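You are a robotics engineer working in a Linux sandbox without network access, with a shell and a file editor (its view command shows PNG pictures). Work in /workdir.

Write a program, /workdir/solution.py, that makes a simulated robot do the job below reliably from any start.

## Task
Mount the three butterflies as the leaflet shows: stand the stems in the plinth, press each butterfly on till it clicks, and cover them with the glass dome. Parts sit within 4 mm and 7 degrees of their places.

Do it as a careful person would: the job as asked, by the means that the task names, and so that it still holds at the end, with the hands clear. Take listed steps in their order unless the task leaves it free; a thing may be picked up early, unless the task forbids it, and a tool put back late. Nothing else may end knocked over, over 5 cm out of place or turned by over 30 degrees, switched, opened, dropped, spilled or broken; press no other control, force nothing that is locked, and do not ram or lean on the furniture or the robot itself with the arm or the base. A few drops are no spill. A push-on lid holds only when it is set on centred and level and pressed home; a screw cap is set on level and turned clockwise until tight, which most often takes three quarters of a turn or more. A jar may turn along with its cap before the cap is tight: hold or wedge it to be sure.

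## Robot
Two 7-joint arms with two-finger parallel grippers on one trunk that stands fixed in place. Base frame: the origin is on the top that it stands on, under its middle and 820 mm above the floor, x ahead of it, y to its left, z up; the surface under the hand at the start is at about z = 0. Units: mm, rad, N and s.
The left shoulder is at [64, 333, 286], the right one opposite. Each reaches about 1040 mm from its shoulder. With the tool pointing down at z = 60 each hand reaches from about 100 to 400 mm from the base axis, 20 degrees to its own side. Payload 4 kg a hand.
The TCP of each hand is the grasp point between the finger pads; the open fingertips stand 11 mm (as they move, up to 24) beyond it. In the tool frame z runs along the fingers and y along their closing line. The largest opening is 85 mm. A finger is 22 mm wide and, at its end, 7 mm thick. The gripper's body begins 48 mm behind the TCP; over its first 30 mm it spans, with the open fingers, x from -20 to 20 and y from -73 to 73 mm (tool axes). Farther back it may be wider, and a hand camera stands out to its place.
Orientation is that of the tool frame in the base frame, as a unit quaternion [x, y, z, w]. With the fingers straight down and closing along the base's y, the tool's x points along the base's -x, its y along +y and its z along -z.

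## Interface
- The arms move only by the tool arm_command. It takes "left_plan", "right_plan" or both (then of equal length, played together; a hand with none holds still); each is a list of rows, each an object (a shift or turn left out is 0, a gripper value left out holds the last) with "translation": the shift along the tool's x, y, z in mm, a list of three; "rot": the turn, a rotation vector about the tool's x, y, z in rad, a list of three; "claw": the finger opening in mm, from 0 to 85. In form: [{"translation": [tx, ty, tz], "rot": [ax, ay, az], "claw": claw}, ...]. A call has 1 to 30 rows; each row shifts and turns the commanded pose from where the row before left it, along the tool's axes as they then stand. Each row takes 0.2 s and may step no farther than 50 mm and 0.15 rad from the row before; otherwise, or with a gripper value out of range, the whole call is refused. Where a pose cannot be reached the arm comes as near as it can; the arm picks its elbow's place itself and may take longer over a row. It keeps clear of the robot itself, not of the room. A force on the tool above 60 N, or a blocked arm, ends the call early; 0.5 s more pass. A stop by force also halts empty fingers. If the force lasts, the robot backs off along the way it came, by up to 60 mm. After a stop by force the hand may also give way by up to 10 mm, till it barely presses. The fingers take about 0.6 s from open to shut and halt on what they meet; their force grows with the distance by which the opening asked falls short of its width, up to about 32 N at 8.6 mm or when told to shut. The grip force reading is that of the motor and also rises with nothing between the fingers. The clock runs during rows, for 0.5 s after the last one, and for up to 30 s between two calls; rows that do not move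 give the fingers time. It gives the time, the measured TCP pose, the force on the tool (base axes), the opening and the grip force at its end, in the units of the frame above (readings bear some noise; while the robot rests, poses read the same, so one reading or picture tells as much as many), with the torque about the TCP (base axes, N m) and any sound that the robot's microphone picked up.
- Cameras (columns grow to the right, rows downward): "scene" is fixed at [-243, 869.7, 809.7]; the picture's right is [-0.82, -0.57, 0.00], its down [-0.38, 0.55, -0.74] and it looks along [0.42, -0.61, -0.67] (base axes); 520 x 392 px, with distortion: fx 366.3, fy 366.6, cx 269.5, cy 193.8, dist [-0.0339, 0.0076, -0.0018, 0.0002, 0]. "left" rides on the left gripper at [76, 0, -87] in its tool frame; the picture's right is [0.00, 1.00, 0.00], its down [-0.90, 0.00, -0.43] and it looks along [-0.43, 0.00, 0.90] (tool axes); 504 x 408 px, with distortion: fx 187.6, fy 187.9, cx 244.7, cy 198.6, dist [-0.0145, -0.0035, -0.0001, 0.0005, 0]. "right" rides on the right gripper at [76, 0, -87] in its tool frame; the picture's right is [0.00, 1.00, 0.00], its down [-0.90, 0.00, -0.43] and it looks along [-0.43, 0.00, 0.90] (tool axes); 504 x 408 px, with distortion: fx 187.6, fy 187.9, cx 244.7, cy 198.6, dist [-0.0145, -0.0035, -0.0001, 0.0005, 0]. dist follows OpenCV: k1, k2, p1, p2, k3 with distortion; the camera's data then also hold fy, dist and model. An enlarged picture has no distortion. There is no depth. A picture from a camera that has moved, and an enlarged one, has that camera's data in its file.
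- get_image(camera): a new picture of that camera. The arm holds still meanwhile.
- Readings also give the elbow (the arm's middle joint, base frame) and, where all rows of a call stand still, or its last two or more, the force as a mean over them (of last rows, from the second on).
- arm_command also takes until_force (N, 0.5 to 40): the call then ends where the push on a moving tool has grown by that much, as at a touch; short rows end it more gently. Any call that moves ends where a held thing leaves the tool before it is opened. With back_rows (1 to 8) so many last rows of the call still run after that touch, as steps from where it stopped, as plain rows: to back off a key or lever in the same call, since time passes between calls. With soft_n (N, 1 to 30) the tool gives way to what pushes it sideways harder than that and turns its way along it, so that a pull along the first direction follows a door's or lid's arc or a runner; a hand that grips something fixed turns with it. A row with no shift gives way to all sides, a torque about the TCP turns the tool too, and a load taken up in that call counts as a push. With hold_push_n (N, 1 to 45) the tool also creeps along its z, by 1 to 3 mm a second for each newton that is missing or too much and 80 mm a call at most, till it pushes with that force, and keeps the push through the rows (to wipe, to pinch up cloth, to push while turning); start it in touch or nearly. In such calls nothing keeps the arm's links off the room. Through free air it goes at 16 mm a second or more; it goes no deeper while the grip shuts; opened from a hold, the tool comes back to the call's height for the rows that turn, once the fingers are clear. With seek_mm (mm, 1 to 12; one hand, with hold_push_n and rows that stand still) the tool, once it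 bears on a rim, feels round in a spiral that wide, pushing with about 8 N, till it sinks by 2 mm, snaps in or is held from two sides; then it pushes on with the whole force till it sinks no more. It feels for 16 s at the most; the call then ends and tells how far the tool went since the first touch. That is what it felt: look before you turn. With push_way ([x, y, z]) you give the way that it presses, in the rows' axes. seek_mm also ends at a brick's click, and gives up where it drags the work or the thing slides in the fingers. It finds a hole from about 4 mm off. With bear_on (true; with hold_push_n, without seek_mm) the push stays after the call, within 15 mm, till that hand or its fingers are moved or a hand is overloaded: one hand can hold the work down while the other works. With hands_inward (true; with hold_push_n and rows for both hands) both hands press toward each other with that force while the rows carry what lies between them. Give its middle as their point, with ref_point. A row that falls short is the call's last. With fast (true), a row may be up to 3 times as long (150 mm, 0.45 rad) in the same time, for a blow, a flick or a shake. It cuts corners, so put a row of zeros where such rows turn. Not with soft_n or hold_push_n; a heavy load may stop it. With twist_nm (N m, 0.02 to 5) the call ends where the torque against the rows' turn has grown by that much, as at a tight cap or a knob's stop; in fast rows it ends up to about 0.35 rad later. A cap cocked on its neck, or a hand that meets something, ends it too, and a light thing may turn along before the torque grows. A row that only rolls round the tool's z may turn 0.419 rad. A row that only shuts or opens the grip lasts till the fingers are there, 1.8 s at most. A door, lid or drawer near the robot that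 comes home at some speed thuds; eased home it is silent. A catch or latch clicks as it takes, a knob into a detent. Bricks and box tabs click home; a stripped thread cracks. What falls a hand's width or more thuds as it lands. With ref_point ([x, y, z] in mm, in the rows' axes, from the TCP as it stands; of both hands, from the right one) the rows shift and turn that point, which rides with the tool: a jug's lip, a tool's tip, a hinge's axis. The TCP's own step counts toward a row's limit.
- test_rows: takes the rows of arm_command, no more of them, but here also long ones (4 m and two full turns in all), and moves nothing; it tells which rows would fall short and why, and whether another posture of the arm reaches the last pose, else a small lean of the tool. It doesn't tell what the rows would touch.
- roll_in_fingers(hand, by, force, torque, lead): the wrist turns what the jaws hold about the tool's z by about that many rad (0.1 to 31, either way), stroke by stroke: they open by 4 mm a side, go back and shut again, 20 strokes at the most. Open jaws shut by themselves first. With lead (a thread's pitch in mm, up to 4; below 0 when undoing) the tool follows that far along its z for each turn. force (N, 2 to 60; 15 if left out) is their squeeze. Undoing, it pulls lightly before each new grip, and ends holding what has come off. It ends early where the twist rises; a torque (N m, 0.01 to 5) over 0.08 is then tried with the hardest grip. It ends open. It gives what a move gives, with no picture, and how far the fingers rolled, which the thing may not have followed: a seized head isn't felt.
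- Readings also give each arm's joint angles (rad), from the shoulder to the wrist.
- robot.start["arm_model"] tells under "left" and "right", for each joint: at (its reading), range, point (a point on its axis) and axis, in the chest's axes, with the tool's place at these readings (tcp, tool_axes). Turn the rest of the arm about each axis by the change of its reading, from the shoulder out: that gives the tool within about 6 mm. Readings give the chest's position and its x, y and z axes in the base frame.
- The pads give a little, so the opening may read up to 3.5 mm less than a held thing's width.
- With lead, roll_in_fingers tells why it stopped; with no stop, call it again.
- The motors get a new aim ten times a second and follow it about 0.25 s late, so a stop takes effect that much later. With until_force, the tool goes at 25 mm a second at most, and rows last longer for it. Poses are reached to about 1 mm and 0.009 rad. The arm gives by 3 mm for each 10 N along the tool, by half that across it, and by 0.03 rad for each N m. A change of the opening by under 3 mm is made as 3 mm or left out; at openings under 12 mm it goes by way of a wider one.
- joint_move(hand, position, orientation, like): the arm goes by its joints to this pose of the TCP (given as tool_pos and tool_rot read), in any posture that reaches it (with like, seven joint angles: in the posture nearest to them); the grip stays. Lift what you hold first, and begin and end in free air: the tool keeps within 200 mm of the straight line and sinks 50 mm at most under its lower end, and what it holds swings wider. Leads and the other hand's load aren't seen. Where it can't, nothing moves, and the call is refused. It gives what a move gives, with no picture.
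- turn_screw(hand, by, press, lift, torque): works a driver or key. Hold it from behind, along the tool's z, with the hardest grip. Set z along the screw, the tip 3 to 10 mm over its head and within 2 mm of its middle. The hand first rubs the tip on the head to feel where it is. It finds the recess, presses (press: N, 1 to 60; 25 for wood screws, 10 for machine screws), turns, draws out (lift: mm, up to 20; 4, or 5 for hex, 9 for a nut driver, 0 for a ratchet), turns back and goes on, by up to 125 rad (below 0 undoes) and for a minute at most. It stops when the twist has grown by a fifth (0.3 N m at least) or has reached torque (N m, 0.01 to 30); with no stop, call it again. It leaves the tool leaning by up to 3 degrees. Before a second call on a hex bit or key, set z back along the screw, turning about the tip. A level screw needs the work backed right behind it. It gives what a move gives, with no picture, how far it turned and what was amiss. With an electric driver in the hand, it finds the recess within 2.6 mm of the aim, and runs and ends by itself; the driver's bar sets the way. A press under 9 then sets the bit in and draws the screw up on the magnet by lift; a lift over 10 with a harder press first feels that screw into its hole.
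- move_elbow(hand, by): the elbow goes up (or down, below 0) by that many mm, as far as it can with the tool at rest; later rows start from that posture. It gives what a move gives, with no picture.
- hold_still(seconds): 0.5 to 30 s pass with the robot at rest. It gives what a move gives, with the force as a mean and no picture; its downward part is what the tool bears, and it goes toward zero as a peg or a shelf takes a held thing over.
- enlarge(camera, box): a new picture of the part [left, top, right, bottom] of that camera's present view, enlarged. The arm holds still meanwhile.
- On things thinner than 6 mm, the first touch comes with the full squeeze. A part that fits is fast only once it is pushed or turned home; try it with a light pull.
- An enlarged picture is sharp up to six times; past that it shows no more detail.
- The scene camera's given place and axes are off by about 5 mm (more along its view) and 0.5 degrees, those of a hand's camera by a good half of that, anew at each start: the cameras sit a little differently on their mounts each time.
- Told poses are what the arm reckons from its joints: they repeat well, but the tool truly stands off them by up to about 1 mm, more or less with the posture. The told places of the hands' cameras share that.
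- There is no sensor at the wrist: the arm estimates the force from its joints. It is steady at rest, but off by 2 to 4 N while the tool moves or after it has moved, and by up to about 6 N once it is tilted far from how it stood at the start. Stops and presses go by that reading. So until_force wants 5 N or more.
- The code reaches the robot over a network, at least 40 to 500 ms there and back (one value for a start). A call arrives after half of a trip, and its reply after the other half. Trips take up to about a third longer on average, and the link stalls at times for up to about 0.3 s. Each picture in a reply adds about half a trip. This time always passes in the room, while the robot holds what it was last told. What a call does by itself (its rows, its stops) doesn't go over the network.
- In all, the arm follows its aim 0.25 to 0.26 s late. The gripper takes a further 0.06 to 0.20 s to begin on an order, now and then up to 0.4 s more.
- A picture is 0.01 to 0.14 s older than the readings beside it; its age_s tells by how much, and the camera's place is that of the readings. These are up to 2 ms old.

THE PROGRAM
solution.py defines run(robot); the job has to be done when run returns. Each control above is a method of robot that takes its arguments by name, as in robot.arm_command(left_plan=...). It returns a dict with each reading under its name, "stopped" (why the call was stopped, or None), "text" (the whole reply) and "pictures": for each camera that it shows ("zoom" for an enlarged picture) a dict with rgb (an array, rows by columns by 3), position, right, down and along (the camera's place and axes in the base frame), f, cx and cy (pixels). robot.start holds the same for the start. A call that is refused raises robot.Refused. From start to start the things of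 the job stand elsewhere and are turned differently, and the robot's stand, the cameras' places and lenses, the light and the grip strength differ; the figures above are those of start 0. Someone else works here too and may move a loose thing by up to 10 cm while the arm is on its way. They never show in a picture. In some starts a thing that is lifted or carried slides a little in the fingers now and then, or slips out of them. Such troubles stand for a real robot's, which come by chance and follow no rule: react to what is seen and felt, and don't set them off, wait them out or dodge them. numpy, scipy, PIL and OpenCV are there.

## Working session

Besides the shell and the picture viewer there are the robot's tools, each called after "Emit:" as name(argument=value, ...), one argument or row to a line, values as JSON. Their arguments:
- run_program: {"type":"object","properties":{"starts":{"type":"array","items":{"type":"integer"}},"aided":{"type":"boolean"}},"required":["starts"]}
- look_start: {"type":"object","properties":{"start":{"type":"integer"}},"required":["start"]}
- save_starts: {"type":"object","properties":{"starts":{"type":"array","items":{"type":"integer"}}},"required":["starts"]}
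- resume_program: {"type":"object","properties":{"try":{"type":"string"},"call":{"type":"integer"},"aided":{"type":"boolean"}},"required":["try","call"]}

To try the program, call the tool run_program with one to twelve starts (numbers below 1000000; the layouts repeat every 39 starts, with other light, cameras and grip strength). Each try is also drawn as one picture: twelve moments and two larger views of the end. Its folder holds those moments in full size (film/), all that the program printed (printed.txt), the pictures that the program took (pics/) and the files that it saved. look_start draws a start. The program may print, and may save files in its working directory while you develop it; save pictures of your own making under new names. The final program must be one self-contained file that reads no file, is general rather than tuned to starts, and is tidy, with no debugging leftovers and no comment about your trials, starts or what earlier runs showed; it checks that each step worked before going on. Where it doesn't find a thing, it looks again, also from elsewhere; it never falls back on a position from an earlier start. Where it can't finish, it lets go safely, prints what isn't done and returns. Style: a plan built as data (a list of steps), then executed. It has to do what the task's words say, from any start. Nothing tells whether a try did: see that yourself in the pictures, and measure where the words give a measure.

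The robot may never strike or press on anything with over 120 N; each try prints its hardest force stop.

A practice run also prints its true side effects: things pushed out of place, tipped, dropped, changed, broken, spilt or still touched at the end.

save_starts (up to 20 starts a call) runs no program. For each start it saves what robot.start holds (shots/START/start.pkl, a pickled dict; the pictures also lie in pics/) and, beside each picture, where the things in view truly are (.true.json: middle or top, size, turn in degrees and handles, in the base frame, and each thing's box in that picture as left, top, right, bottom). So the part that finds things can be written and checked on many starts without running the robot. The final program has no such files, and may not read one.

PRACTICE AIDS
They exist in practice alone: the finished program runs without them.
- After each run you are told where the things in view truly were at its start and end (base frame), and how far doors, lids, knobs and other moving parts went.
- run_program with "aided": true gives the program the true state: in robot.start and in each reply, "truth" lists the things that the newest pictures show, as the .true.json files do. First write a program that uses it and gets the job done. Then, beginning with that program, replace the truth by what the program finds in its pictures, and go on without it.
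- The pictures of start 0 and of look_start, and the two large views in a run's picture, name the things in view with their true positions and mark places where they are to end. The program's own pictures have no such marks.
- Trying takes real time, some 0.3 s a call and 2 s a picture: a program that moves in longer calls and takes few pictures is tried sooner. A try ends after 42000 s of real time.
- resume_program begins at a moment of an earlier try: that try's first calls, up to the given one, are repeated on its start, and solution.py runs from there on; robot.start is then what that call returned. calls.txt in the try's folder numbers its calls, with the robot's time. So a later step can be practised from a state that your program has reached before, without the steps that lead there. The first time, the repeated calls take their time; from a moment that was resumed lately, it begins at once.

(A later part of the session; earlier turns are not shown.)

```bash
cd /workdir; ls runs/034_start167/pics | sed -n 120,200p | tr '\n' ' '; sed -n 205,212p runs/034_start167/printed.txt | cut -c1-400; cat src/40_hands.py
```

```text
167_zoom.png 169_zoom.json 169_zoom.png 170_zoom.json 170_zoom.png 178_zoom.json 178_zoom.png 179_zoom.json 179_zoom.png 186_zoom.json 186_zoom.png 187_zoom.json 187_zoom.png 193_zoom.json 193_zoom.png 198_zoom.json 198_zoom.png 199_zoom.json 199_zoom.png 221_zoom.json 221_zoom.png 222_zoom.json 222_zoom.png 223_zoom.json 223_zoom.png 224_zoom.json 224_zoom.png 225_zoom.json 225_zoom.png 226_zoom.json 226_zoom.png 227_zoom.json 227_zoom.png 228_zoom.json 228_zoom.png 229_zoom.json 229_zoom.png 230_zoom.json 230_zoom.png 231_zoom.json 231_zoom.png 232_zoom.json 232_zoom.png 233_zoom.json 233_zoom.png 234_zoom.json 234_zoom.png 235_zoom.json 235_zoom.png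 236_zoom.json 236_zoom.png 237_zoom.json 237_zoom.png 238_zoom.json 238_zoom.png 240_zoom.json 240_zoom.png 241_zoom.json 241_zoom.png 242_zoom.json 242_zoom.png 243_zoom.json 243_zoom.png 244_zoom.json 244_zoom.png 245_zoom.json 245_zoom.png 246_zoom.json 246_zoom.png 247_zoom.json 247_zoom.png 248_zoom.json 248_zoom.png 250_zoom.json 250_zoom.png 264_zoom.json 264_zoom.png 265_zoom.json 265_zoom.png 266_zoom.json 266_zoom.png   #167 l rows 2  [304.8, -28.0, 93.5] F[0.9, 1.2, 1.6] gap 16.8 el 6  
  #168 l rows 9 {'until_force': 10} [304.1, -29.3, 59.4] F[0.5, 0.1, 0.8] gap 16.8 el 8  
  #169 l rows 1  [304.2, -29.4, 59.6] F[0.5, 0.2, 0.7] gap 16.8 el 8  
  #170 l rows 1  [304.2, -27.9, 59.6] F[1.1, -0.7, 0.2] gap 16.8 el 9  
  #171 l rows 1  [304.5, -28.1, 59.2] F[1.3, -0.6, -0.1] gap 6.0 el 9  
  #172 l rows 6  [304.7, -28.1, 92.4] F[-0.6, 0.6, -0.8] gap 0.0 el 11 stopped in row 6 (left hand): the held thing left the tool; the commanded pose is now the measured one 
Setback: stopped in row 6 (left hand): the held thing left the tool; the commanded pose is now the measured one
  #174 l rows 15  [304.6, -28.2, 240.1] F[0.3, 0.5, -2.6] gap 0.0 el 9  


# --------------------------------------------------------------------------------------- hands

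SHOULDERS = {"left": (60.0, 330.0, 286.0), "right": (60.0, -330.0, 286.0)}
UPPER_ARM, FOREARM, WRIST_TO_TCP, ARM_RADIUS = 420.8, 314.3, 309.4, 50.0
ARM_BERTH = 62.0    # the robot lets no part of itself come nearer than this to an arm's axis
OPEN = 85.0
AMPLE = 20.0        # as much room as is ever needed
STAND_OFF = 50.0    # how far from a grip the fingers begin and end their straight way


def hanging(heading, lean=0.0):
    """The tool turned down, its camera toward the heading, leaning away from the camera's side."""
    return turn("z", heading - 180) @ turn("y", lean + 180)


def backed(pose, length=STAND_OFF):
    return pose @ shift(0, 0, -length)


def frame_of(position, *axes):
    pose = shift(position)
    pose[:3, :3] = Rotation.from_matrix(np.transpose(axes)).as_matrix()
    return pose


def eye_of(picture):
    return frame_of(picture["position"], picture["right"], picture["down"], picture["along"])


def clearance(poses, solids, obstacles):
    """For each pose, how near the solids that it carries come to the obstacles (AMPLE at most)."""
    gaps = np.full(len(poses), AMPLE)
    rough = carry(poses, np.vstack([solid.skin(40) for solid in solids]))
    fine = np.vstack([solid.skin(np.clip(solid.half.min() / 1.5, 4.5, 12)) for solid in solids])
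    for obstacle in obstacles:
        near = obstacle.distance(rough).min(1) < gaps + 28
        if near.any():
            gaps[near] = np.minimum(gaps[near], obstacle.distance(carry(poses[near], fine)).min(1))
    return gaps


class Link:
    """The robot's controls, with the latest readings and all that it has heard."""

    def __init__(self, robot):
        self.robot, self.readings, self.sounds = robot, dict(robot.start), []

    def call(self, control, **arguments):
        try:
            reply = getattr(self.robot, control)(**arguments)
        except self.robot.Refused as refusal:
            raise Setback(f"the robot refused: {refusal}") from refusal
        self.readings.update(reply)
        if reply.get("heard"):
            self.sounds.append(str(reply["heard"]))
        return reply


class Hand:
    """One arm with its gripper and its camera; load is what it holds, in the tool frame."""

    def __init__(self, link, side):
        self.link, self.side, self.load = link, side, None
        self.trail = deque(maxlen=8)     # the last poses that it has travelled from
        self.misses = deque(maxlen=4)    # the last poses that it could not reach
        self.shoulder = np.array(SHOULDERS[side])
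        self.column = cylinder(ARM_BERTH, 0, 400, *self.shoulder[:2])    # the arm's own foot and shoulder
        self.lens = link.readings["pictures"][side]
        self.mount = inv(self.pose) @ eye_of(self.lens)
        self.mount_error, self.doubt = np.eye(4), 3.0

    def reading(self, name):
        return np.array(self.link.readings[f"{self.side}_{name}"], float)

    @property
    def pose(self):
        return frame_of(self.reading("tool_pos"), *Rotation.from_quat(self.reading("tool_rot")).as_matrix().T)

    @property
    def gap(self):
        return float(np.clip(self.reading("finger_gap"), 0, OPEN))

    @property
    def held(self):
        return Body(self.load.name, self.pose @ self.load.pose)

    def cargo(self):
        """All that moves with the tool, in its frame."""
        return gripper(self.gap) + (self.load.solids() if self.load else [])

    def limb_at(self, pose, elbow, radius):
        joints = [self.shoulder * (1, 1, 0), self.shoulder, elbow, *carry(pose, np.outer([-WRIST_TO_TCP, -175], UP))]
        links = [rod(a, b, radius) for a, b in zip(joints, joints[1:])]
        return links + [solid.moved(pose) for solid in gripper(self.gap)]

    def limb(self):
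        """The arm's links and its gripper, where they are now."""
        return self.limb_at(self.pose, self.reading("elbow"), ARM_RADIUS)

    def posture(self, poses):
        """The raised elbow and other points along the arm, and how far (about rad) each pose is from being awkward."""
        pointing, closing = poses[:, :3, 2], poses[:, :3, 1]
        wrist = poses[:, :3, 3] - WRIST_TO_TCP * pointing
        reach, out = norm(wrist - self.shoulder, axis=1), unit(wrist - self.shoulder)
        hinge = unit(np.cross(UP, out))
        ahead = (reach ** 2 + UPPER_ARM ** 2 - FOREARM ** 2) / (2 * reach)
        rise = np.sqrt(np.maximum(UPPER_ARM ** 2 - ahead ** 2, 0))
        elbow = self.shoulder + ahead[:, None] * out + rise[:, None] * np.cross(out, hinge)
        forearm = unit(wrist - elbow)
        bend_axis = unit(np.cross(forearm, pointing))
        swivel, bend, roll = np.arccos(np.clip(
            [dot(bend_axis, hinge), dot(forearm, pointing), -dot(bend_axis, closing)], -1, 1))
        ease = np.min([(reach - 258) / 150, (725 - reach) / 150, 2.0 - swivel, bend - 0.3, 1.9 - bend,
                       2.75 - roll, *[(distance(poses, miss) - 60) / 300 for miss in self.misses]], axis=0)
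        spine = [elbow + share * (wrist - elbow) for share in np.linspace(0, 1, 6)]
        spine += [elbow + share * (self.shoulder - elbow) for share in (0.15, 0.3, 0.45, 0.6, 0.75)]
        spine += [wrist + length * pointing for length in (50, 100, 140)]
        return np.stack(spine, 1), ease

    def ease(self, poses):
        return self.posture(poses)[1]

    def raised_elbow(self, pose):
        return self.posture(pose[None])[0][0, 0]

    def room(self, poses, solids, obstacles):
        """In each pose, the clearance of the arm and of the solids that move with the tool."""
        spine = self.posture(poses)[0]
        arm = [obstacle.distance(spine).min(1) - ARM_RADIUS for obstacle in obstacles]
        return np.min([clearance(poses, solids, [self.column, *obstacles]), *arm], axis=0)

    def is_free(self, poses, solids, obstacles):
        """For each pose, whether the arm is at ease there and has ample room."""
        return (self.ease(poses) > 0) & (self.room(poses, solids, obstacles) >= AMPLE)

    def sees(self, poses, points):
        """In each pose, the share of the points that lie in the camera's field, clear of the hand and its load."""
        local = carry(inv(poses), points)
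        rays = carry(inv(self.mount), local)
        is_clear = unhidden(local.reshape(-1, 3), self.mount[:3, 3], self.cargo()[1:], 3.0).reshape(len(poses), -1)
        return (is_clear & (np.abs(rays[..., :2]) < rays[..., 2:] * (1.1, 0.9)).all(2)).mean(1)

    def command(self, rows, **options):
        """Play rows; tells whether they ended at a touch that was asked for."""
        for first in range(0, len(rows), 30):
            plan = {f"{self.side}_plan": rows[first:first + 30]}
            stopped = self.link.call("arm_command", **plan, **options).get("stopped")
            if stopped and "as much as was asked" in stopped:
                return True
            if stopped:
                raise Setback(stopped)
        return False

    def move(self, goal, stride, **options):
        """Go straight to the goal; tells whether a touch that was asked for came first."""
        poses = [self.pose, *line(self.pose, goal, stride)]
        steps = [inv(a) @ b for a, b in zip(poses, poses[1:])]
        rows = [{"translation": step[:3, 3].tolist(), "rot": rotvec(step).tolist()} for step in steps]
        has_touched = self.command(rows, **options)
        if not has_touched and self.off(goal) > 6:
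            self.misses.append(goal)
            raise Setback(f"the {self.side} arm has fallen short")
        return has_touched

    def raise_elbow(self):
        """The elbow swings out as the wrist turns; bring it back to where posture reckons with it."""
        if norm(self.reading("elbow") - self.raised_elbow(self.pose)) > 50:
            self.link.call("move_elbow", hand=self.side, by=150)

    def off(self, goal):
        """How far the fingertips are from where that pose would have them, turning included."""
        miss = inv(self.pose) @ goal
        return norm(miss[:3, 3]) + 30 * norm(rotvec(miss))

    def home_in(self, goal, tolerance=0.6):
        """Go to the goal closely; small corrections tend to overshoot, so they are made in part."""
        for _ in range(5):
            if self.off(goal) > tolerance:
                miss = inv(self.pose) @ goal
                share = 1.0 if self.off(goal) > 3 else 0.6
                self.move(self.pose @ twist(share * np.r_[miss[:3, 3], rotvec(miss)]), 10.0)

    def grip(self, gap):
        self.command([{"claw": float(gap)}])

    def picture(self, points=None):
        """A picture enlarged on the points, or of all that the camera sees."""
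        size = np.array(self.lens["rgb"].shape[1::-1], float)
        middle, half = size / 2, size / 2
        if points is not None:
            local = carry(inv(self.pose @ self.mount @ self.mount_error), points)
            rays = np.clip(local[:, :2] / np.maximum(local[:, 2:], 1), -1.5, 1.5)
            square = dot(rays, rays)[:, None]
            k1, k2 = self.lens.get("dist", (0, 0))[:2]
            pixels = (self.lens["cx"], self.lens["cy"]) + self.lens["f"] * rays * (1 + square * (k1 + k2 * square))
            pixels = np.clip(pixels, 0, size)
            half = size / 2 * np.clip(1.08 * np.max(np.ptp(pixels, axis=0) / size), 1 / 6, 1)
            middle = np.clip((pixels.min(0) + pixels.max(0)) / 2, half, size - half)
        reply = self.link.call("enlarge", camera=self.side, box=np.r_[middle - half, middle + half].tolist())
        return reply["pictures"]["zoom"]
```

View /workdir/runs/034_start167/film/06_332s.png

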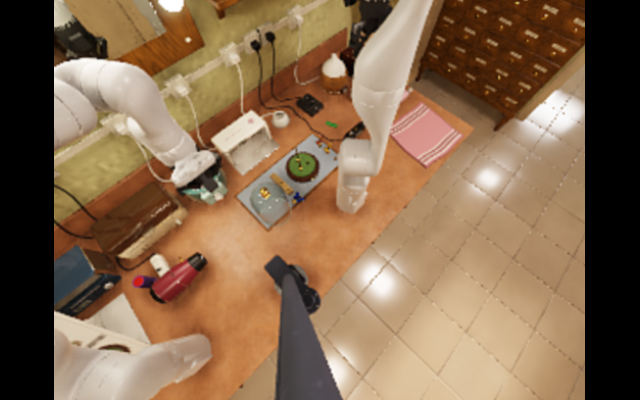

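View /workdir/runs/034_start167/film.png

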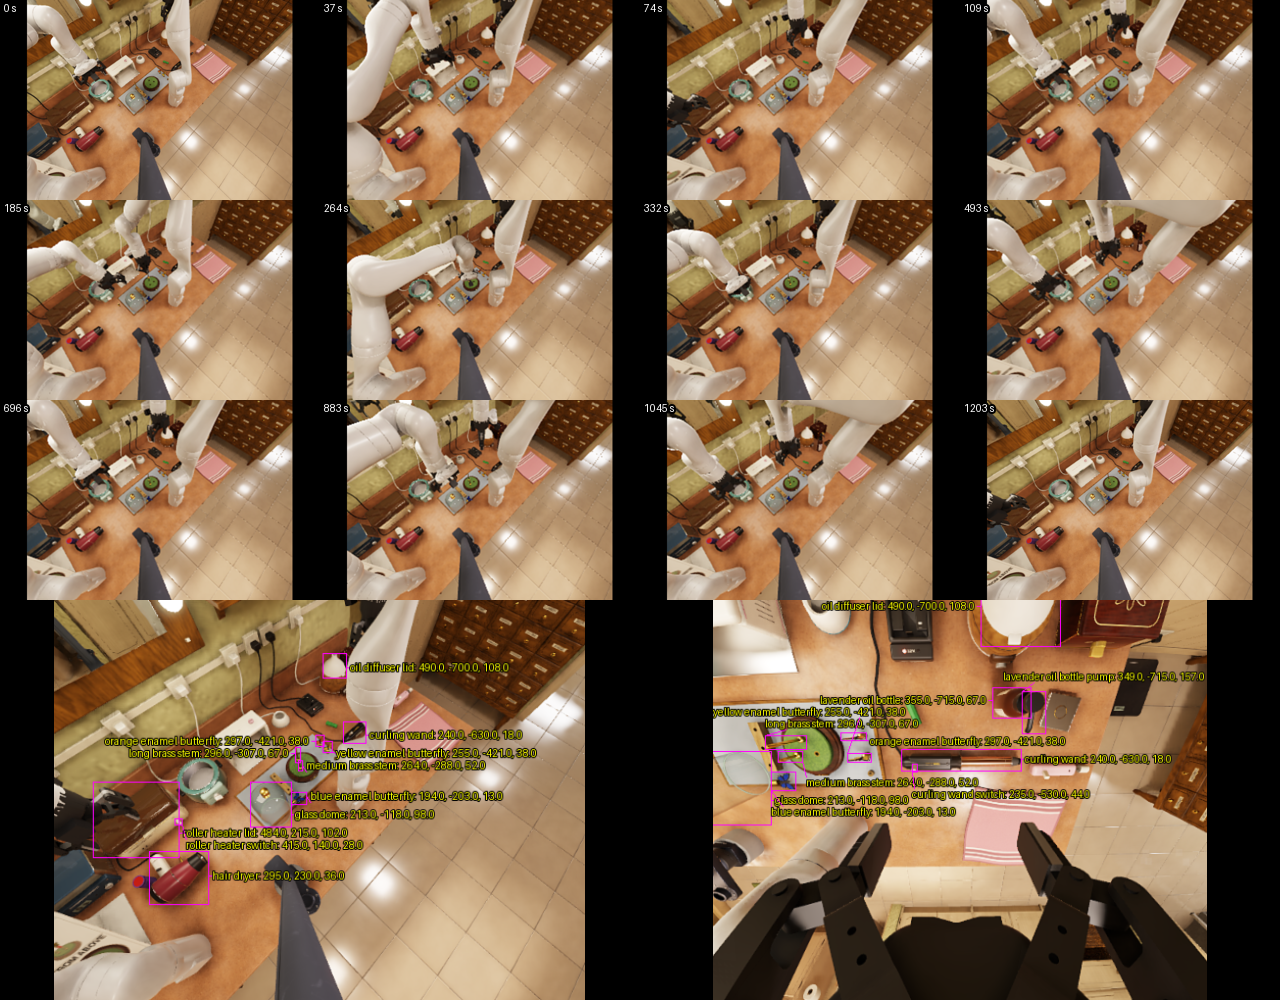

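```bash
cd /workdir; cat src/20_shapes.py; cat src/70_handling.py
```

```text
# -------------------------------------------------------------------------------------- shapes
# An edge sample is a row: point, tangent, the side on which the outside lies, the way its face
# looks (the last two are zero where they do not matter), and the radius of a rounded edge.

def strand(corners, radius=0.0, facing=(0, 0, 0), rim_of=None, spacing=1.5):
    """Edge samples along a polyline; with rim_of it is the rim of a plate with that normal."""
    corners = np.array(corners, float)
    lengths = np.r_[0, np.cumsum(norm(np.diff(corners, axis=0), axis=1))]
    count = max(2, int(lengths[-1] / spacing))
    along = (np.arange(count) + 0.5) * lengths[-1] / count
    points = np.stack([np.interp(along, lengths, c) for c in corners.T], 1)
    tangents = unit(np.diff(corners, axis=0))[np.searchsorted(lengths, along) - 1]
    outside = np.cross(tangents, rim_of) if rim_of else 0 * points
    rest = np.c_[outside, np.tile(np.r_[facing, radius], (count, 1))]
    return np.vstack([np.c_[points, side * tangents, rest] for side in ((1, -1) if radius else (1,))])


def ring(size, z, x=0.0, y=0.0, **options):
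    angles = np.linspace(0, 2 * np.pi, 97)
    corners = np.c_[x + size * np.cos(angles), y + size * np.sin(angles), np.full(97, z)]
    return strand(corners, **options)


def shaft(radius, bottom, top, **options):
    return strand([(0, 0, bottom), (0, 0, top)], radius, **options)


@dataclass(eq=False)
class Shape:
    solids: list
    edges: np.ndarray
    length: float = 0.0
    symmetry: float = 15.0    # it looks the same when turned by this many degrees


def stem_shape(length):
    """The collar and the ends count most, since any straight edge looks like the shaft."""
    edges = [shaft(3, 2, 20, spacing=4.5), shaft(6.4, 22, 31, spacing=1.0), shaft(3, 33, length - 2, spacing=4.5),
             ring(6.4, 22), ring(6.4, 31), ring(2, length, spacing=1.0), ring(2, 0, spacing=1.0)]
    return Shape([cylinder(3, 2, length - 2), cylinder(2, 0, length), cylinder(6.4, 22, 31)],
                 np.vstack(edges), length)


WING_RIMS = [[(4.6, 18.6), (9.1, 14.9), (13.9, 16.8), (15.5, 22.1), (12.6, 25.7)],
             [(13.8, 28.7), (19.0, 32.2), (21.6, 39.4), (21.0, 43.1), (14.9, 42.1), (6.3, 36.5), (4.0, 32.0)]]
ENAMELS = [[(3.7, 29.8), (12.8, 29.0), (17.3, 31.9), (19.4, 38.1), (18.7, 41.4), (13.8, 40.7), (6.9, 36.0)],
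           [(2.8, 26.1), (4.6, 19.7), (8.6, 16.3), (12.7, 18.2), (13.9, 22.5), (11.3, 25.8)]]


def butterfly_shape():
    """The socket stands on the origin; the wings spread along y, alike on both faces."""
    edges = [shaft(6.25, 0, 12, spacing=0.8), ring(6.25, 0, spacing=1.0), ring(6.25, 12)]
    for side in (1, -1):
        edges += [strand([(0, side * y, z) for y, z in rim], 1.0, rim_of=(side, 0, 0)) for rim in WING_RIMS]
        for face, enamel in product((1, -1), ENAMELS):
            edges.append(strand([(1.3 * face, side * y, z) for y, z in enamel + enamel[:1]], facing=(face, 0, 0)))
    solids = [cylinder(6.25, 0, 12), cylinder(2.5, 12, 37),
              box((-1.6, 1.6), (-23, 23), (27, 44)), box((-1.6, 1.6), (-17, 17), (13.5, 27))]
    return Shape(solids, np.vstack(edges), 44.0, 180.0)


def dome_shape():
    edges = [ring(52.4, 1.6, radius=1.3, spacing=4), shaft(12, 163, 175, spacing=1.5),
             ring(12, 175, spacing=2), ring(12, 163, spacing=2), ring(12, 151, spacing=2)]
    solids = [cylinder(55.5, 0, 138, is_clear=True), cylinder(42, 138, 152, is_clear=True),
              cylinder(12, 163, 175), cylinder(6.5, 152, 179)]
    return Shape(solids, np.vstack(edges), 179.0)


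# The plinth's x runs from its nameplate to its back, so y is to the left as the leaflet is read.
HOLES = {"back": (21.0, 0.0), "front left": (-10.5, 18.2), "front right": (-10.5, -18.2)}
FELT_TOP, HOLE_DEPTH, DOME_LEDGE, SOCKET_DEPTH = 26.0, 20.0, 16.0, 10.0

# The board carries a rack with a hole for each stem and a peg for each butterfly.
BOARD_TOP = 8.0
RACK_HOLES = [(x, 47.0, 12.0) for x in (-36.0, 2.0, 40.0)]
PEGS = [(x, -171.0, 16.0) for x in (-62.0, -20.0, 22.0)]


def plinth_shape(filled=()):
    """Over each of the holes that are filled, the top of a stem's collar shows."""
    edges = [ring(size, FELT_TOP + 0.2, *hole, spacing=1.2) for hole in HOLES.values() for size in (3.3, 5.6)]
    edges += [ring(6.4, FELT_TOP - HOLE_DEPTH + 31, *hole, spacing=1.0) for hole in filled]
    edges += [ring(49, FELT_TOP - 2.2, spacing=3), ring(49, DOME_LEDGE, spacing=6),
              ring(64, 10.3, spacing=6), ring(64, 0, spacing=6)]
    solids = [cylinder(64, 0, 10), cylinder(59, 10, DOME_LEDGE), cylinder(49, DOME_LEDGE, FELT_TOP - 2.2),
              cylinder(46.6, DOME_LEDGE, FELT_TOP)]
    return Shape(solids, np.vstack(edges), FELT_TOP, 120.0)


def oblong(left, right, front, back, z):
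    return strand([(left, front, z), (right, front, z), (right, back, z), (left, back, z), (left, front, z)], spacing=5)


def board_shape():
    solids = [box((-95, 95), (-200, 200), (0, BOARD_TOP)), box((-50, 54), (36, 58), (0, 25))]
    solids += [cylinder(size, 0, z + pin, x, y) for x, y, z in PEGS for size, pin in ((7, 0), (2.5, 9))]
    return Shape(solids, np.vstack([oblong(-88, 88, -193, 193, BOARD_TOP), oblong(-50, 54, 36, 58, 24.5)]), 0.0, 360.0)


STEMS = {"long stem": 105.0, "medium stem": 75.0, "short stem": 45.0}
BUTTERFLIES = {"blue butterfly": 290.0, "orange butterfly": 45.0, "yellow butterfly": 88.0}    # hues in Lab
SMALL_PARTS = (*STEMS, *BUTTERFLIES)
SHAPES = {"board": board_shape(), "plinth": plinth_shape(), "dome": dome_shape(),
          **{name: stem_shape(length) for name, length in STEMS.items()},
          **dict.fromkeys(BUTTERFLIES, butterfly_shape())}

# Space to keep out of, in the board's frame: shelves and mirror, the wall, and the salon's things all round.
OVERHEAD = [box((200, 400), (-900, -30), (420, 1200)), box((200, 400), (630, 1200), (420, 1200)),
            box((290, 400), (-30, 630), (420, 1200))]
KEEP_OUT = [*OVERHEAD, box((335, 900), (-900, 1200), (0, 1200)),
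            box((175, 400), (-900, 1200), (0, 120)), box((140, 400), (-68, 127), (0, 6)),
            box((108, 400), (160, 400), (0, 85)), box((-90, 400), (-900, -240), (0, 35)),
            box((-90, 400), (-900, -260), (0, 55)), box((30, 400), (-900, -410), (0, 200)),
            box((-60, 400), (375, 1200), (0, 110)), box((-110, 400), (580, 1200), (0, 290))]
TALLEST = 195.0    # no part stands higher than this
TABLE_AND_POST = [box((-400, 900), (-1200, 1200), (-200, 0)), box((-160, 55), (-60, 60), (0, 1000))]


@dataclass(eq=False)
class Body:
    name: str
    pose: np.ndarray
    shape: Shape = None

    def __post_init__(self):
        self.shape = self.shape or SHAPES[self.name]

    def moved(self, motion):
        return replace(self, pose=motion @ self.pose)

    def solids(self):
        return [solid.moved(self.pose) for solid in self.shape.solids]

    def at(self, height):
        """The point at that height on its axis."""
        return self.pose[:3, 3] + height * self.pose[:3, 2]

    def bounds(self, margin=0.0):
        """Points all over it, and as many that far to every side."""
        points = np.vstack([solid.skin(50) for solid in self.solids()])
        return np.vstack([points + margin * way for way in np.vstack([np.eye(3), -np.eye(3)])])


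def fingertip(gap):
    """How far the fingertips stand beyond the TCP; the linkage swings them out as they shut."""
    return np.sqrt(57.5 ** 2 - (gap / 2 - 5.7) ** 2) - 33.0


def gripper(gap):
    """The camera, the palm, the fingers and their linkage, in the tool frame."""
    tip, inner = fingertip(gap), gap / 2
    solids = [box((30, 106), (-22, 22), (-135, -83)), box((-58, -30), (-22, 22), (-135, -83)),
              cylinder(44, -160, -104), box((-20, 20), (-42, 42), (-104, -72)), box((-18, 18), (-22, 22), (-72, -53))]
    for side in (1, -1):
        for width, (y0, y1), span in ((11, (0, 6.5), (tip - 37.5, tip)), (7.5, (6.5, 13), (tip - 40, tip - 5)),
                                      (14, (0, 18), (tip - 52, tip - 37.5))):
            solids.append(box((-width, width), (side * (inner + y0), side * (inner + y1)), span))
        root, joint = np.array([0, side * 13.2, -77.5]), np.array([0, side * (inner + 7.5), tip - 44.5])
        knuckle = np.array([0, side * (inner + 25.5), tip - 51])
        crank = np.array([0, side * (57 + gap / 9), -65 - gap / 3.2])
        for width, a, b in ((18, root, root + 0.65 * (joint - root)), (13.5, root, joint), (14, joint, knuckle),
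                            (11, knuckle, crank), (7, np.array([0, side * 30.6, -83.5]), crank)):
            link = box((-width, width), (-6.5, 6.5), (-6, norm(b - a) + 6))
            solids.append(link.moved(shift(a) @ spin(swing(UP, unit(b - a)))))
    return solids


# ------------------------------------------------------------------------------------ handling

PLAY = 10.0    # how much wider than a part the fingers open round it, where there is room
PUSH = 36.0    # the fingers' stroke when they push a part clear


@dataclass
class Grips:
    """Ways to hold a part: the tool's poses in its frame, the drawback of each, and the fingers' gaps."""
    poses: np.ndarray
    costs: np.ndarray
    width: float
    opening: float
    least_room: float = 0.8    # below 0, the fingers may brush what is near


def top_grips(name):
    """From above, with the tool leaning across its closing line; a butterfly is held by its faces."""
    leans = np.arange(-40, 41, 10)
    if name in STEMS:
        floor, width = max(34, STEMS[name] - 22), 6.0
    elif name in BUTTERFLIES:
        floor, width = 16, 4.8
    else:
        floor, width, leans = 156, 24.0, np.arange(-20, 21, 10)
    poses = [shift(0, 0, floor + 6 * np.tan(np.radians(abs(lean)))) @ hanging(90, lean)
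             @ shift(0, 0, -fingertip(width)) for lean in leans]
    return Grips(np.array(poses), (leans / 20) ** 2, width, width + PLAY)


def grips_across(width, rolls, ways):
    """Grips across the axis.  A way gives the height on the axis, the tool's pitch toward the part's top,
    the spot on the fingertips' edge that goes there, how far that spot passes the axis, and a cost."""
    poses, costs = [], []
    for (height, pitch, spot, depth, cost), roll, flip in product(ways, rolls, (0, 180)):
        poses.append(shift(0, 0, height) @ turn("z", roll) @ shift(depth, 0, 0) @ turn("y", 90 + pitch)
                     @ shift(spot, 0, -fingertip(width)) @ turn("z", flip))
        costs.append(cost + np.hypot(roll, pitch) / 15)
    return Grips(np.array(poses), np.array(costs), width, width + 6.5, -2.5)


def side_grips(name):
    """For a part that lies: across a stem's collar or shaft, a butterfly's socket, or the tips of its wings.

    A square grip leaves the top free for the other hand; one with a finger's corner only serves to move it.
    """
    middle, spot, rolls = (26.5, 8, [0]) if name in STEMS else (6, 5.5, range(-24, 25, 8))
    square = [(middle, pitch, spot, 3, 0) for pitch in range(-25, 6, 5)]
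    corner = [(middle - 2 * (pitch < 0), pitch, 9 * np.sign(pitch), 3, 10) for pitch in (-40, -32, -25, 10, 20, 30, 40)]
    families = [grips_across(12.6, rolls, square + corner)]
    if name in BUTTERFLIES:
        ways = [(41, pitch, spot, depth, 18 - 2 * depth) for pitch in range(-40, 41, 5) for depth in (2, 3, 4.5)
                for spot in (-8, 0, 8)]
        return families + [grips_across(45.8, (-8, -4, 0, 4, 8), ways)]
    ways = [(height, pitch, 10 * np.sign(pitch), 1.5, 6 + 4 * (height > middle))
            for height, pitch in product((9, *range(43, int(STEMS[name]), 12)), (-30, -15, 0, 15, 30))]
    return families + [grips_across(6.0, [0], ways)]


def present_grip(hand):
    return Grips(inv(hand.load.pose)[None], np.zeros(1), hand.gap, hand.gap + PLAY)


def reach(bench, hand, place, grips, lift, *without):
    """For each grip, the best tool pose that has the part at that place, and its merit (-inf for none).

    Once a step has failed, chance has a share in the merits, so that it is tried in other ways.
    """
    yaws = np.array([turn("z", yaw) for yaw in np.arange(0, 360, place.shape.symmetry)])
    poses = (place.pose @ yaws @ grips.poses[:, None]).reshape(-1, 4, 4)
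    solids = gripper(grips.opening)
    obstacles = bench.obstacles(hand, place.name, *without, alone=True)
    merits, free = np.zeros(len(poses)), poses[:, 2, 2] < -0.6
    for test, most, weight in ((poses, 8, 1.0), (backed(poses, 20), AMPLE, 0.3), (backed(poses), AMPLE, 0.1),
                               (shift(lift * UP) @ poses, AMPLE, 0.1)):
        free &= hand.ease(test) > 0
        room = np.zeros(len(poses))
        if free.any():
            room[free] = np.minimum(hand.room(test[free], solids, obstacles), most)
        free &= room > grips.least_room
        merits += weight * room - 10 * np.maximum(0.8 - room, 0)
    merits[~free] = -np.inf
    merits += 6 * np.minimum(hand.ease(poses), 0.5) + 0.5 * poses[:, :3, 0] @ hand.pose[:3, 0]
    merits += np.random.default_rng(bench.retries).normal(0, min(bench.retries, 3), len(merits))
    merits = merits.reshape(len(grips.poses), -1) - grips.costs[:, None]
    return merits.max(1), poses.reshape(*merits.shape, 4, 4)[np.arange(len(merits)), merits.argmax(1)]


def take(bench, hand, body, pose, grips):
    """Go near the tool pose, look where the part now is, and shut the fingers on it."""
    grip = inv(body.pose) @ pose
    hand.grip(grips.opening)
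    bench.travel(hand, backed(pose))
    views = close_ups(bench, body)
    views[bench.hands.index(hand)].doubt = 0.3
    spread, pivot = looseness(body, 1.3)
    if not bench.holder(body.name) and tilt(body.pose) < 30:
        spread[2] = 0.4
    result = fit(body, spread, views, bench.scenery(body.name), pivot)
    if result.quality < SURE - 0.05:
        raise Setback(f"the {body.name} is not where it was")
    pose = result.body.pose @ grip
    hand.move(backed(pose, 35), 10.0)
    if hand.move(pose, 4.0, until_force=10):
        if hand.off(pose) > 4:
            raise Setback(f"the fingers met something on their way to the {body.name}")
        hand.move(backed(hand.pose, 1.0), 1.0)
    else:
        hand.home_in(pose, 1.2)
    hand.grip(0)
    if not -3.5 < hand.gap - grips.width < 3:
        hand.grip(grips.opening)
        raise Setback(f"the fingers did not get hold of the {body.name}")
    giver, hand.load = bench.holder(body.name), Body(body.name, inv(grip))
    if giver:
        let_go(bench, giver)


def let_go(bench, hand):
    bench.things[hand.load.name], hand.load = hand.held, None
    hand.grip(min(hand.gap + PLAY + 0.5, OPEN))
    hand.move(backed(hand.pose), 10.0)


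def push_strokes(bench, hand, body, way):
    """Tool poses from which shut fingers could push a lying part along the way, and the room on each stroke."""
    knob = body.at(26.5 if body.name in STEMS else 6)
    poses = np.array([shift(knob - 24 * way - 2 * UP) @ hanging(heading, lean) @ shift(0, 0, -fingertip(0))
                      for heading, lean in product(range(0, 360, 30), (-15, 0, 15))])
    obstacles = bench.obstacles(hand, body.name, alone=True)
    descent = [backed(poses, back) for back in (0, 20, STAND_OFF)]
    stroke = [shift(share * PUSH * way) @ poses for share in (0.25, 0.5, 0.75, 1)]
    rooms = [np.where(hand.ease(test) > 0.1, hand.room(test, gripper(0), obstacles), 0) for test in descent + stroke]
    return poses, np.min(rooms + [clearance(test, gripper(0), body.solids()) for test in descent], axis=0)


def nudge(bench, body, rate):
    """Push a lying part with shut fingers to the place nearby that rates best; tells whether there was a way."""
    others, choices = bench.fixtures() + bench.scenery(body.name), []
    for bearing in range(0, 360, 30):
        way = turn("z", bearing)[:3, 0]
        track = np.array([shift(length * way + 3 * UP) @ body.pose for length in range(0, 26, 5)])
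        gaps = clearance(track, body.shape.solids, others)
        for hand in bench.hands if gaps.min() > min(gaps[0], 1) - 2 else ():
            poses, rooms = push_strokes(bench, hand, body, way)
            if rooms.max() > 0.8:
                merit = max(rate(body.moved(shift(25 * way))), -20) + min(rooms.max(), 3)
                choices.append((merit, hand, poses[rooms.argmax()], way))
    if choices:
        _, hand, pose, way = max(choices, key=lambda choice: choice[0])
        bench.stand_by(bench.other(hand))
        hand.grip(0)
        bench.travel(hand, backed(pose))
        if not hand.move(pose, 4.0, until_force=8):
            hand.move(shift(PUSH * way) @ pose, 3.0, until_force=7)
            hand.move(shift(-4 * way) @ hand.pose, 4.0)
        hand.move(backed(hand.pose), 10.0)
    return bool(choices)


def hand_over(bench, giver, worths):
    """Pass a part that is held from the side to the other hand, if that can be done.

    worths rates the top grips of that hand.
    """
    taker, name = bench.other(giver), giver.load.name
    grips, side = top_grips(name), np.sign(giver.shoulder[1])
    poses = np.array([shift(x, y, 260) @ turn("z", bearing) @ turn("x", -side * lean) @ hanging(heading)
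                      for x, y, bearing, lean, heading
                      in product((330, 400), (0, -100), (-30, 0, 30), (30, 45, 60), range(0, 360, 30))])
    poses = poses[giver.is_free(poses, giver.cargo(), bench.obstacles(giver, alone=True))]
    poses = poses[giver.ease(backed(poses)) > 0]
    choices = []
    for (grip, worth), yaw in product(zip(grips.poses, worths), np.arange(0, 360, max(SHAPES[name].symmetry, 45))):
        link = giver.load.pose @ turn("z", yaw) @ grip
        room = clearance(np.array([backed(link, back) for back in (0, 25, 50)]), gripper(grips.opening),
                         gripper(giver.gap) + gripper(giver.gap + PLAY)).min()
        ease = np.min([giver.ease(poses), taker.ease(poses @ link), taker.ease(backed(poses @ link))], axis=0)
        apart = norm(giver.posture(poses)[0][:, None] - taker.posture(poses @ link)[0][:, :, None], axis=3).min((1, 2))
        fine = (room > 1) & (ease > 0.1) & (apart > 2 * ARM_RADIUS + AMPLE)
        choices += [(worth + 2 * min(room, 5) + 10 * spare, pose, link) for pose, spare in zip(poses[fine], ease[fine])]
    bench.stand_by(taker)
    obstacles = bench.fixtures() + bench.scenery(name)
    for _, pose, link in sorted(choices, key=lambda choice: -choice[0])[:50]:
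        if taker.is_free((pose @ link)[None], gripper(OPEN), obstacles)[0] and bench.route(giver, pose):
            bench.travel(giver, pose)
            take(bench, taker, giver.held, giver.pose @ link, grips)
            return True
    return False


def free_places(bench, name):
    """Level places to put the part down, the roomiest ones near the plinth first; upright, then lying."""
    others = [bench.body(other).at(0) for other in bench.things if other not in (name, "board")]
    points = carry(bench.board, np.array(list(product(range(-140, 71, 35), range(-175, 316, 35), [0]))))
    points = sorted(points, key=lambda point: norm(point - bench.things["plinth"].at(0)) / 5
                    - min(150, *(norm(point - other) for other in others)))
    size = 56 if name == "dome" else 25
    spots = [shift(*point[:2], bench.ground(point) + 3) for point in points
             if len({bench.ground(point + size * way) for way in np.vstack([np.eye(3), -np.eye(3)])}) == 1]
    lying = [shift(0, 0, 7) @ turn("z", heading) @ turn("y", 95) @ shift(0, 0, -15) for heading in range(0, 360, 45)]
    places = np.array([spot @ stance for stances in ([np.eye(4)], lying * (name != "dome"))
                       for spot, stance in product(spots, stances)])
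    room = clearance(shift(15 * UP) @ places, SHAPES[name].solids, bench.fixtures() + bench.scenery(name))
    return [Body(name, place) for place in places[room > 14]]


def put_down(bench, hand, is_handy=lambda place: True):
    """Put the load down on a free place, one that is handy if there is any."""
    bench.stand_by(bench.other(hand))
    places = free_places(bench, hand.load.name)
    tries = ((place, *reach(bench, hand, place, present_grip(hand), 30)) for place in places)
    options = list(islice(((place, pose) for place, (merit,), (pose,) in tries if merit > -np.inf), 40))
    for test, (place, pose) in product((is_handy, lambda place: True), options):
        if test(place) and bench.route(hand, shift(25 * UP) @ pose):
            bench.travel(hand, shift(25 * UP) @ pose)
            hand.move(shift(-9 * UP) @ pose, 2.0, until_force=7)
            return let_go(bench, hand)
    raise Setback(f"there is no place to put the {hand.load.name} down")
```

```bash
cd /workdir; for s in 157 158 161 163 165 170 171 173 178 181 188; do echo == $s; grep -n "Setback" runs/034_start$s/printed.txt | cut -c1-200; done
```

```text
== 157
== 158
== 161
== 163
367:Setback: stopped in row 1 (right hand): the held thing left the tool; the commanded pose is now the measured one
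405:Setback: cannot find the blue butterfly
== 165
171:Setback: stopped in row 6 (left hand): the held thing left the tool; the commanded pose is now the measured one
347:Setback: stopped in row 4 (right hand): the held thing left the tool; the commanded pose is now the measured one
523:Setback: the left arm has fallen short
== 170
== 171
== 173
== 178
353:Setback: stopped in row 1 (left hand): the force on the tool passed its limit at 60 N (the readings are from after the stop); the commanded pose is now the measured one
430:Setback: stopped in row 1 (left hand): the held thing left the tool; the commanded pose is now the measured one
469:Setback: the fingers did not get hold of the blue butterfly
== 181
== 188
364:Setback: stopped in row 5 (left hand): the held thing left the tool; the commanded pose is now the measured one
```

```bash
cd /workdir; sed -n 325,375p runs/034_start178/printed.txt | cut -c1-210; echo ....; sed -n 410,432p runs/034_start178/printed.txt | cut -c1-210; echo; sed -n 458,470p runs/034_start178/printed.txt | cut -c1-210
```

```text
  #293 l rows 1  [263.6, -280.3, 123.8] F[1.8, 1.6, 4.9] gap 4.7 el 19  
  #294 l rows 1  [263.8, -280.0, 123.8] F[1.6, 1.3, 4.8] gap 4.7 el 20  
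  #295 l rows 1  [263.9, -280.3, 123.7] F[1.5, 1.7, 7.1] gap 4.7 el 20  
  #296 l rows 1  [264.5, -281.2, 123.6] F[2.0, 1.9, 9.0] gap 4.7 el 19  
  #297 l rows 1  [264.7, -281.5, 122.7] F[1.7, 3.2, 10.8] gap 4.7 el 19  snap
  #298 l rows 2  [263.4, -280.0, 122.8] F[1.6, 2.0, 5.7] gap 4.7 el 19  
  #299 l rows 1  [263.2, -279.7, 122.7] F[2.2, 0.5, -1.0] gap 14.8 el 19  
  #300 l rows 6  [263.7, -261.8, 164.6] F[1.5, -0.6, 0.1] gap 14.8 el 20  
F206 register plinth [ 275.  -305.9    8.6] tilt 0.0 yaw -0.7 q 0.82 sh [0.86 0.8 ] seen [0.5  0.63] pics [96, 97] moved 0.2 err [-0.   0.1  0.6] tilt 0
F207 review orange butterfly [ 264.5 -287.6   79.4] tilt 0.2 yaw 1.0 q 0.79 sh [0.8  0.77] seen [1.   0.94] pics [96, 97] moved 0.7 err [0.5 0.3 0.4] tilt 0
F208 review yellow butterfly [ 264.  -323.5   49.4] tilt 0.2 yaw -0.1 q 0.73 sh [0.72 0.73] seen [0.91 1.  ] pics [96, 97] moved 0.3 err [-0.   0.4  0.4] tilt 0
F209 review short stem [ 264.2 -323.7   14.8] tilt 0.7 yaw -0.0 q 0.80 sh [0.73 0.86] seen [0.46 0.59] pics [96, 97] moved 0.8 err [0.1 0.5 0.3] tilt 0
F210 review medium stem [ 264.6 -287.4   15.2] tilt 1.1 yaw -0.0 q 0.81 sh [0.75 0.85] seen [0.38 0.71] pics [96, 97] moved 0.5 err [ 0.3 -0.   0.7] tilt 0
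F211 review long stem [ 295.9 -306.1   14.7] tilt 0.1 yaw -0.0 q 0.79 sh [0.77 0.82] seen [1.   0.49] pics [96, 97] moved 0.2 err [-0.2 -0.1  0.2] tilt 0
  #303 r rows 8  [274.5, -460.8, 144.8] F[-1.1, 0.3, -5.2] gap 85.3 el 40  
  #304 r rows 8  [276.1, -498.0, 190.8] F[0.2, 0.5, -2.1] gap 85.3 el 19  
  #305 r rows 8  [274.3, -535.3, 237.5] F[0.2, -0.5, -1.4] gap 85.3 el 8  
  #306 r rows 8  [276.1, -572.2, 284.6] F[3.0, -0.8, -1.3] gap 85.3 el 2  
  #307 r rows 8  [274.9, -609.7, 329.4] F[0.4, 0.5, -0.8] gap 85.3 el 1  
  #308 l rows 1  [263.5, -262.1, 164.4] F[1.4, -0.7, 0.1] gap 52.8 el 20  
F212 glance plinth [ 275.4 -305.4    7.8] tilt 0.1 yaw 1.2 q 0.86 sh [0.86] seen [0.63] pics [98] moved 1.0 err [ 0.3  0.6 -0.2] tilt 0
  #310 l rows 4  [203.1, -360.9, 178.8] F[0.2, 0.7, -1.0] gap 52.8 el 25  
  #311 l rows 3  [202.7, -379.5, 81.3] F[0.4, 0.5, 0.0] gap 52.8 el 27  
F213 take blue butterfly [ 189.8 -431.    16.7] tilt 92.7 yaw 73.8 q 0.72 sh [0.76 0.69] seen [1.   0.99] pics [99, 100] moved 1.0 err [0.2 0.  0.6] tilt 92
  #314 l rows 2  [202.4, -381.6, 67.3] F[0.9, 0.0, 0.3] gap 52.8 el 29  
  #315 l rows 9 {'until_force': 10} [200.4, -392.9, 32.2] F[1.1, 1.6, 1.5] gap 52.8 el 29  
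  #316 l rows 1  [200.6, -392.8, 33.8] F[0.8, 1.2, 0.7] gap 52.8 el 29  
  #317 l rows 1  [200.7, -391.2, 35.1] F[0.9, 0.4, 1.8] gap 0.0 el 30 stopped in row 1 (left hand): the force on the tool passed its limit at 60 N (the readings are from after the stop); the commanded pose is n
Setback: stopped in row 1 (left hand): the force on the tool passed its limit at 60 N (the readings are from after the stop); the commanded pose is now the measured one
  #319 l rows 5  [203.8, -376.5, 83.7] F[0.6, 0.5, -0.6] gap 0.0 el 31  
  #320 l rows 16  [203.0, -376.5, 241.5] F[2.0, 1.0, -1.2] gap 0.0 el 26  
  #321 l rows 7  [234.5, -190.8, 267.5] F[1.2, 0.5, 1.4] gap 0.0 el 15  
  #322 l rows 7  [264.4, -6.2, 293.8] F[2.2, 0.0, -0.1] gap 0.0 el 0  
  #323 l rows 7  [294.9, 180.5, 321.4] F[0.7, -0.9, -1.0] gap 0.0 el 13  
  #324 l rows 1  [294.9, 180.0, 321.2] F[0.6, -0.8, -1.0] gap 84.8 el 13  
  #325 r rows 1  [275.1, -610.0, 329.6] F[0.2, -0.1, -0.2] gap 85.3 el 1  
  #326 l rows 7  [298.7, 124.2, 319.5] F[-0.8, 1.7, -0.3] gap 84.8 el 4  
  #327 l rows 7  [303.2, 70.5, 317.3] F[1.4, 2.2, -1.5] gap 84.8 el 3  
  #328 l rows 7  [307.2, 14.6, 315.1] F[1.4, 1.6, -0.1] gap 84.8 el 2  
  #329 l rows 7  [310.0, -39.3, 313.0] F[0.5, 2.1, -0.6] gap 84.8 el 12  
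  #330 r rows 5  [324.2, -449.9, 313.7] F[1.1, 0.1, -1.2] gap 85.3 el 4  
F214 check_on board [ 275.6 -250.1    0.7] tilt 0.0 yaw 0.0 q 0.95 sh [0.93 0.96] seen [0.94 0.96] pics [103, 104] moved 0.3
F215 find_plinth plinth [ 275.3 -306.4    8.1] tilt 0.0 yaw -0.3 q 0.83 sh [0.87 0.79] seen [0.56 0.64] pics [105, 106] moved 0.6
F222 find_plinth plinth [ 275.3 -306.4    8.2] tilt 0.0 yaw 0.0 q 0.77 sh [0.81 0.73] seen [0.57 0.64] pics [105, 106] moved 0.1
F223 find_plinth plinth [ 275.3 -306.4    8.2] tilt 0.0 yaw -0.2 q 0.83 sh [0.86 0.8 ] seen [0.59 0.64] pics [105, 106] moved 0.1
F224 find_plinth plinth [ 275.3 -306.4    8.2] tilt 0.0 yaw -0.6 q 0.79 sh [0.82 0.75] seen [0.59 0.61] pics [105, 106] moved 0.1
F231 register plinth [ 275.4 -306.4    8.2] tilt 0.0 yaw -0.3 q 0.82 sh [0.86 0.79] seen [0.59 0.64] pics [107, 108] moved 0.1
F232 review orange butterfly [ 265.  -288.2   79.3] tilt 0.2 yaw 0.9 q 0.72 sh [0.72 0.72] seen [1. 1.] pics [107, 108] moved 0.3 err [ 1.  -0.3  0.3] tilt 0
F233 review yellow butterfly [ 264.4 -324.    49.4] tilt 0.2 yaw -0.2 q 0.75 sh [0.75 0.75] seen [0.58 0.99] pics [107, 108] moved 0.4 err [ 0.5 -0.1  0.4] tilt 0
F234 review short stem [ 264.6 -324.3   14.5] tilt 0.6 yaw -0.0 q 0.72 sh [0.69 0.74] seen [0.28 0.6 ] pics [107, 108] moved 0.7 err [ 0.4 -0.1 -0. ] tilt 0
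F235 review medium stem [ 265.  -288.4   14.4] tilt 0.4 yaw -0.0 q 0.76 sh [0.76 0.76] seen [0.69 0.7 ] pics [107, 108] moved 0.2 err [ 0.9 -0.1 -0.1] tilt 0
....
  #375 r rows 5  [182.5, -198.1, 68.9] F[-0.1, 0.6, -0.8] gap 22.4 el 32  
F279 put_aside blue butterfly [ 149.5 -214.6    8.5] tilt 97.6 yaw -178.9 q 0.70 sh [0.59 0.81] seen [0.91 1.  ] pics [123, 124] moved 0.8 err [0.7 0.  0.6] tilt 97
  #378 r rows 8  [228.5, -403.9, 198.8] F[-0.4, 1.2, -1.3] gap 22.4 el 2  
  #379 r rows 8  [275.3, -610.0, 331.6] F[0.9, -0.8, -2.0] gap 22.4 el 15  
  #380 r rows 1  [275.9, -609.3, 330.5] F[1.2, -0.8, -2.0] gap 84.8 el 14  
  #381 l rows 1  [295.5, 179.7, 321.1] F[0.0, -1.5, -1.8] gap 19.5 el 12  
F280 glance plinth [ 275.2 -305.5    7.5] tilt 0.1 yaw 0.8 q 0.87 sh [0.87] seen [0.61] pics [125] moved 1.2
F281 glance dome [211.3 -68.9   7.4] tilt 6.9 yaw 135.1 q 0.76 sh [0.76] seen [1.] pics [126] moved 0.7 err [ 0.8 -0.4  1.2] tilt 7
  #384 l rows 7  [262.8, 80.6, 285.0] F[0.2, 1.9, -0.7] gap 19.5 el 3  
  #385 l rows 7  [231.7, -16.7, 249.1] F[1.6, -0.4, -0.1] gap 19.5 el 14  
  #386 l rows 7  [198.6, -116.0, 213.6] F[0.3, 1.3, -0.7] gap 19.2 el 40  
  #387 l rows 7  [167.1, -214.7, 177.7] F[1.6, 0.4, 0.1] gap 19.5 el 72  
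  #388 l elbow el 41 q [1.178, 0.719, -0.241, 1.26, 0.035, 1.197, 1.742]
  #389 l rows 3  [159.3, -214.1, 78.5] F[0.7, 0.1, -1.5] gap 19.2 el 44  
F282 take blue butterfly [ 149.3 -214.6    9.8] tilt 97.8 yaw -178.9 q 0.71 sh [0.74 0.67] seen [1. 1.] pics [127, 128] moved 1.3 err [ 0.5 -0.1  1.8] tilt 97
  #392 l rows 2  [156.3, -214.8, 63.7] F[1.9, -1.8, -0.3] gap 19.2 el 45  
  #393 l rows 9 {'until_force': 10} [152.3, -213.1, 29.8] F[-0.2, 1.3, 0.5] gap 19.2 el 46  
  #394 l rows 1  [152.4, -215.2, 30.4] F[0.1, 2.7, 0.3] gap 19.2 el 47  
  #395 l rows 1  [152.3, -214.3, 29.4] F[0.4, 2.0, -0.2] gap 19.2 el 47  
  #396 l rows 1  [152.6, -216.2, 34.3] F[0.1, 1.2, 1.1] gap 0.0 el 47 stopped in row 1 (left hand): the held thing left the tool; the commanded pose is now the measured one 
Setback: stopped in row 1 (left hand): the held thing left the tool; the commanded pose is now the measured one
  #398 l rows 6  [159.2, -215.3, 83.4] F[-0.4, 0.1, -1.8] gap 0.0 el 48  
  #399 l rows 16  [157.8, -216.3, 240.3] F[-1.1, 0.1, -1.5] gap 0.0 el 40  

  #428 l rows 1  [310.4, -40.2, 314.3] F[-0.9, 1.2, -1.2] gap 19.5 el 3  
F308 glance plinth [ 275.2 -306.9    8.7] tilt 0.1 yaw 1.4 q 0.88 sh [0.88] seen [0.6] pics [145] moved 0.6
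F309 glance dome [210.5 -68.8   7.3] tilt 6.7 yaw 135.1 q 0.85 sh [0.85] seen [1.] pics [146] moved 0.6 err [ 0.2 -0.4  1.2] tilt 7
  #431 l rows 5  [233.1, -124.2, 215.1] F[0.3, 1.1, 0.0] gap 19.5 el 11  
  #432 l rows 5  [156.1, -208.7, 119.0] F[1.9, -0.1, -1.9] gap 19.5 el 14  
  #433 l rows 2  [155.5, -209.9, 77.5] F[-0.2, 0.2, 0.4] gap 19.5 el 14  
F310 take blue butterfly [ 146.1 -210.5    9.6] tilt 97.6 yaw -175.2 q 0.71 sh [0.75 0.66] seen [1. 1.] pics [147, 148] moved 1.3 err [ 0.3 -0.4  1.7] tilt 97
  #436 l rows 2  [153.0, -210.1, 63.8] F[0.5, -0.5, -0.4] gap 19.5 el 15  
  #437 l rows 9 {'until_force': 10} [149.8, -210.4, 29.9] F[0.7, 0.0, -0.2] gap 19.5 el 18  
  #438 l rows 1  [152.0, -211.6, 34.5] F[1.5, -0.4, 4.8] gap 0.0 el 17  
  #439 l rows 1  [151.8, -211.5, 34.5] F[-0.6, -1.3, -1.0] gap 18.7 el 17  
Setback: the fingers did not get hold of the blue butterfly
  #441 l rows 5  [155.3, -210.4, 78.6] F[0.4, 0.2, -1.5] gap 18.7 el 19  
```

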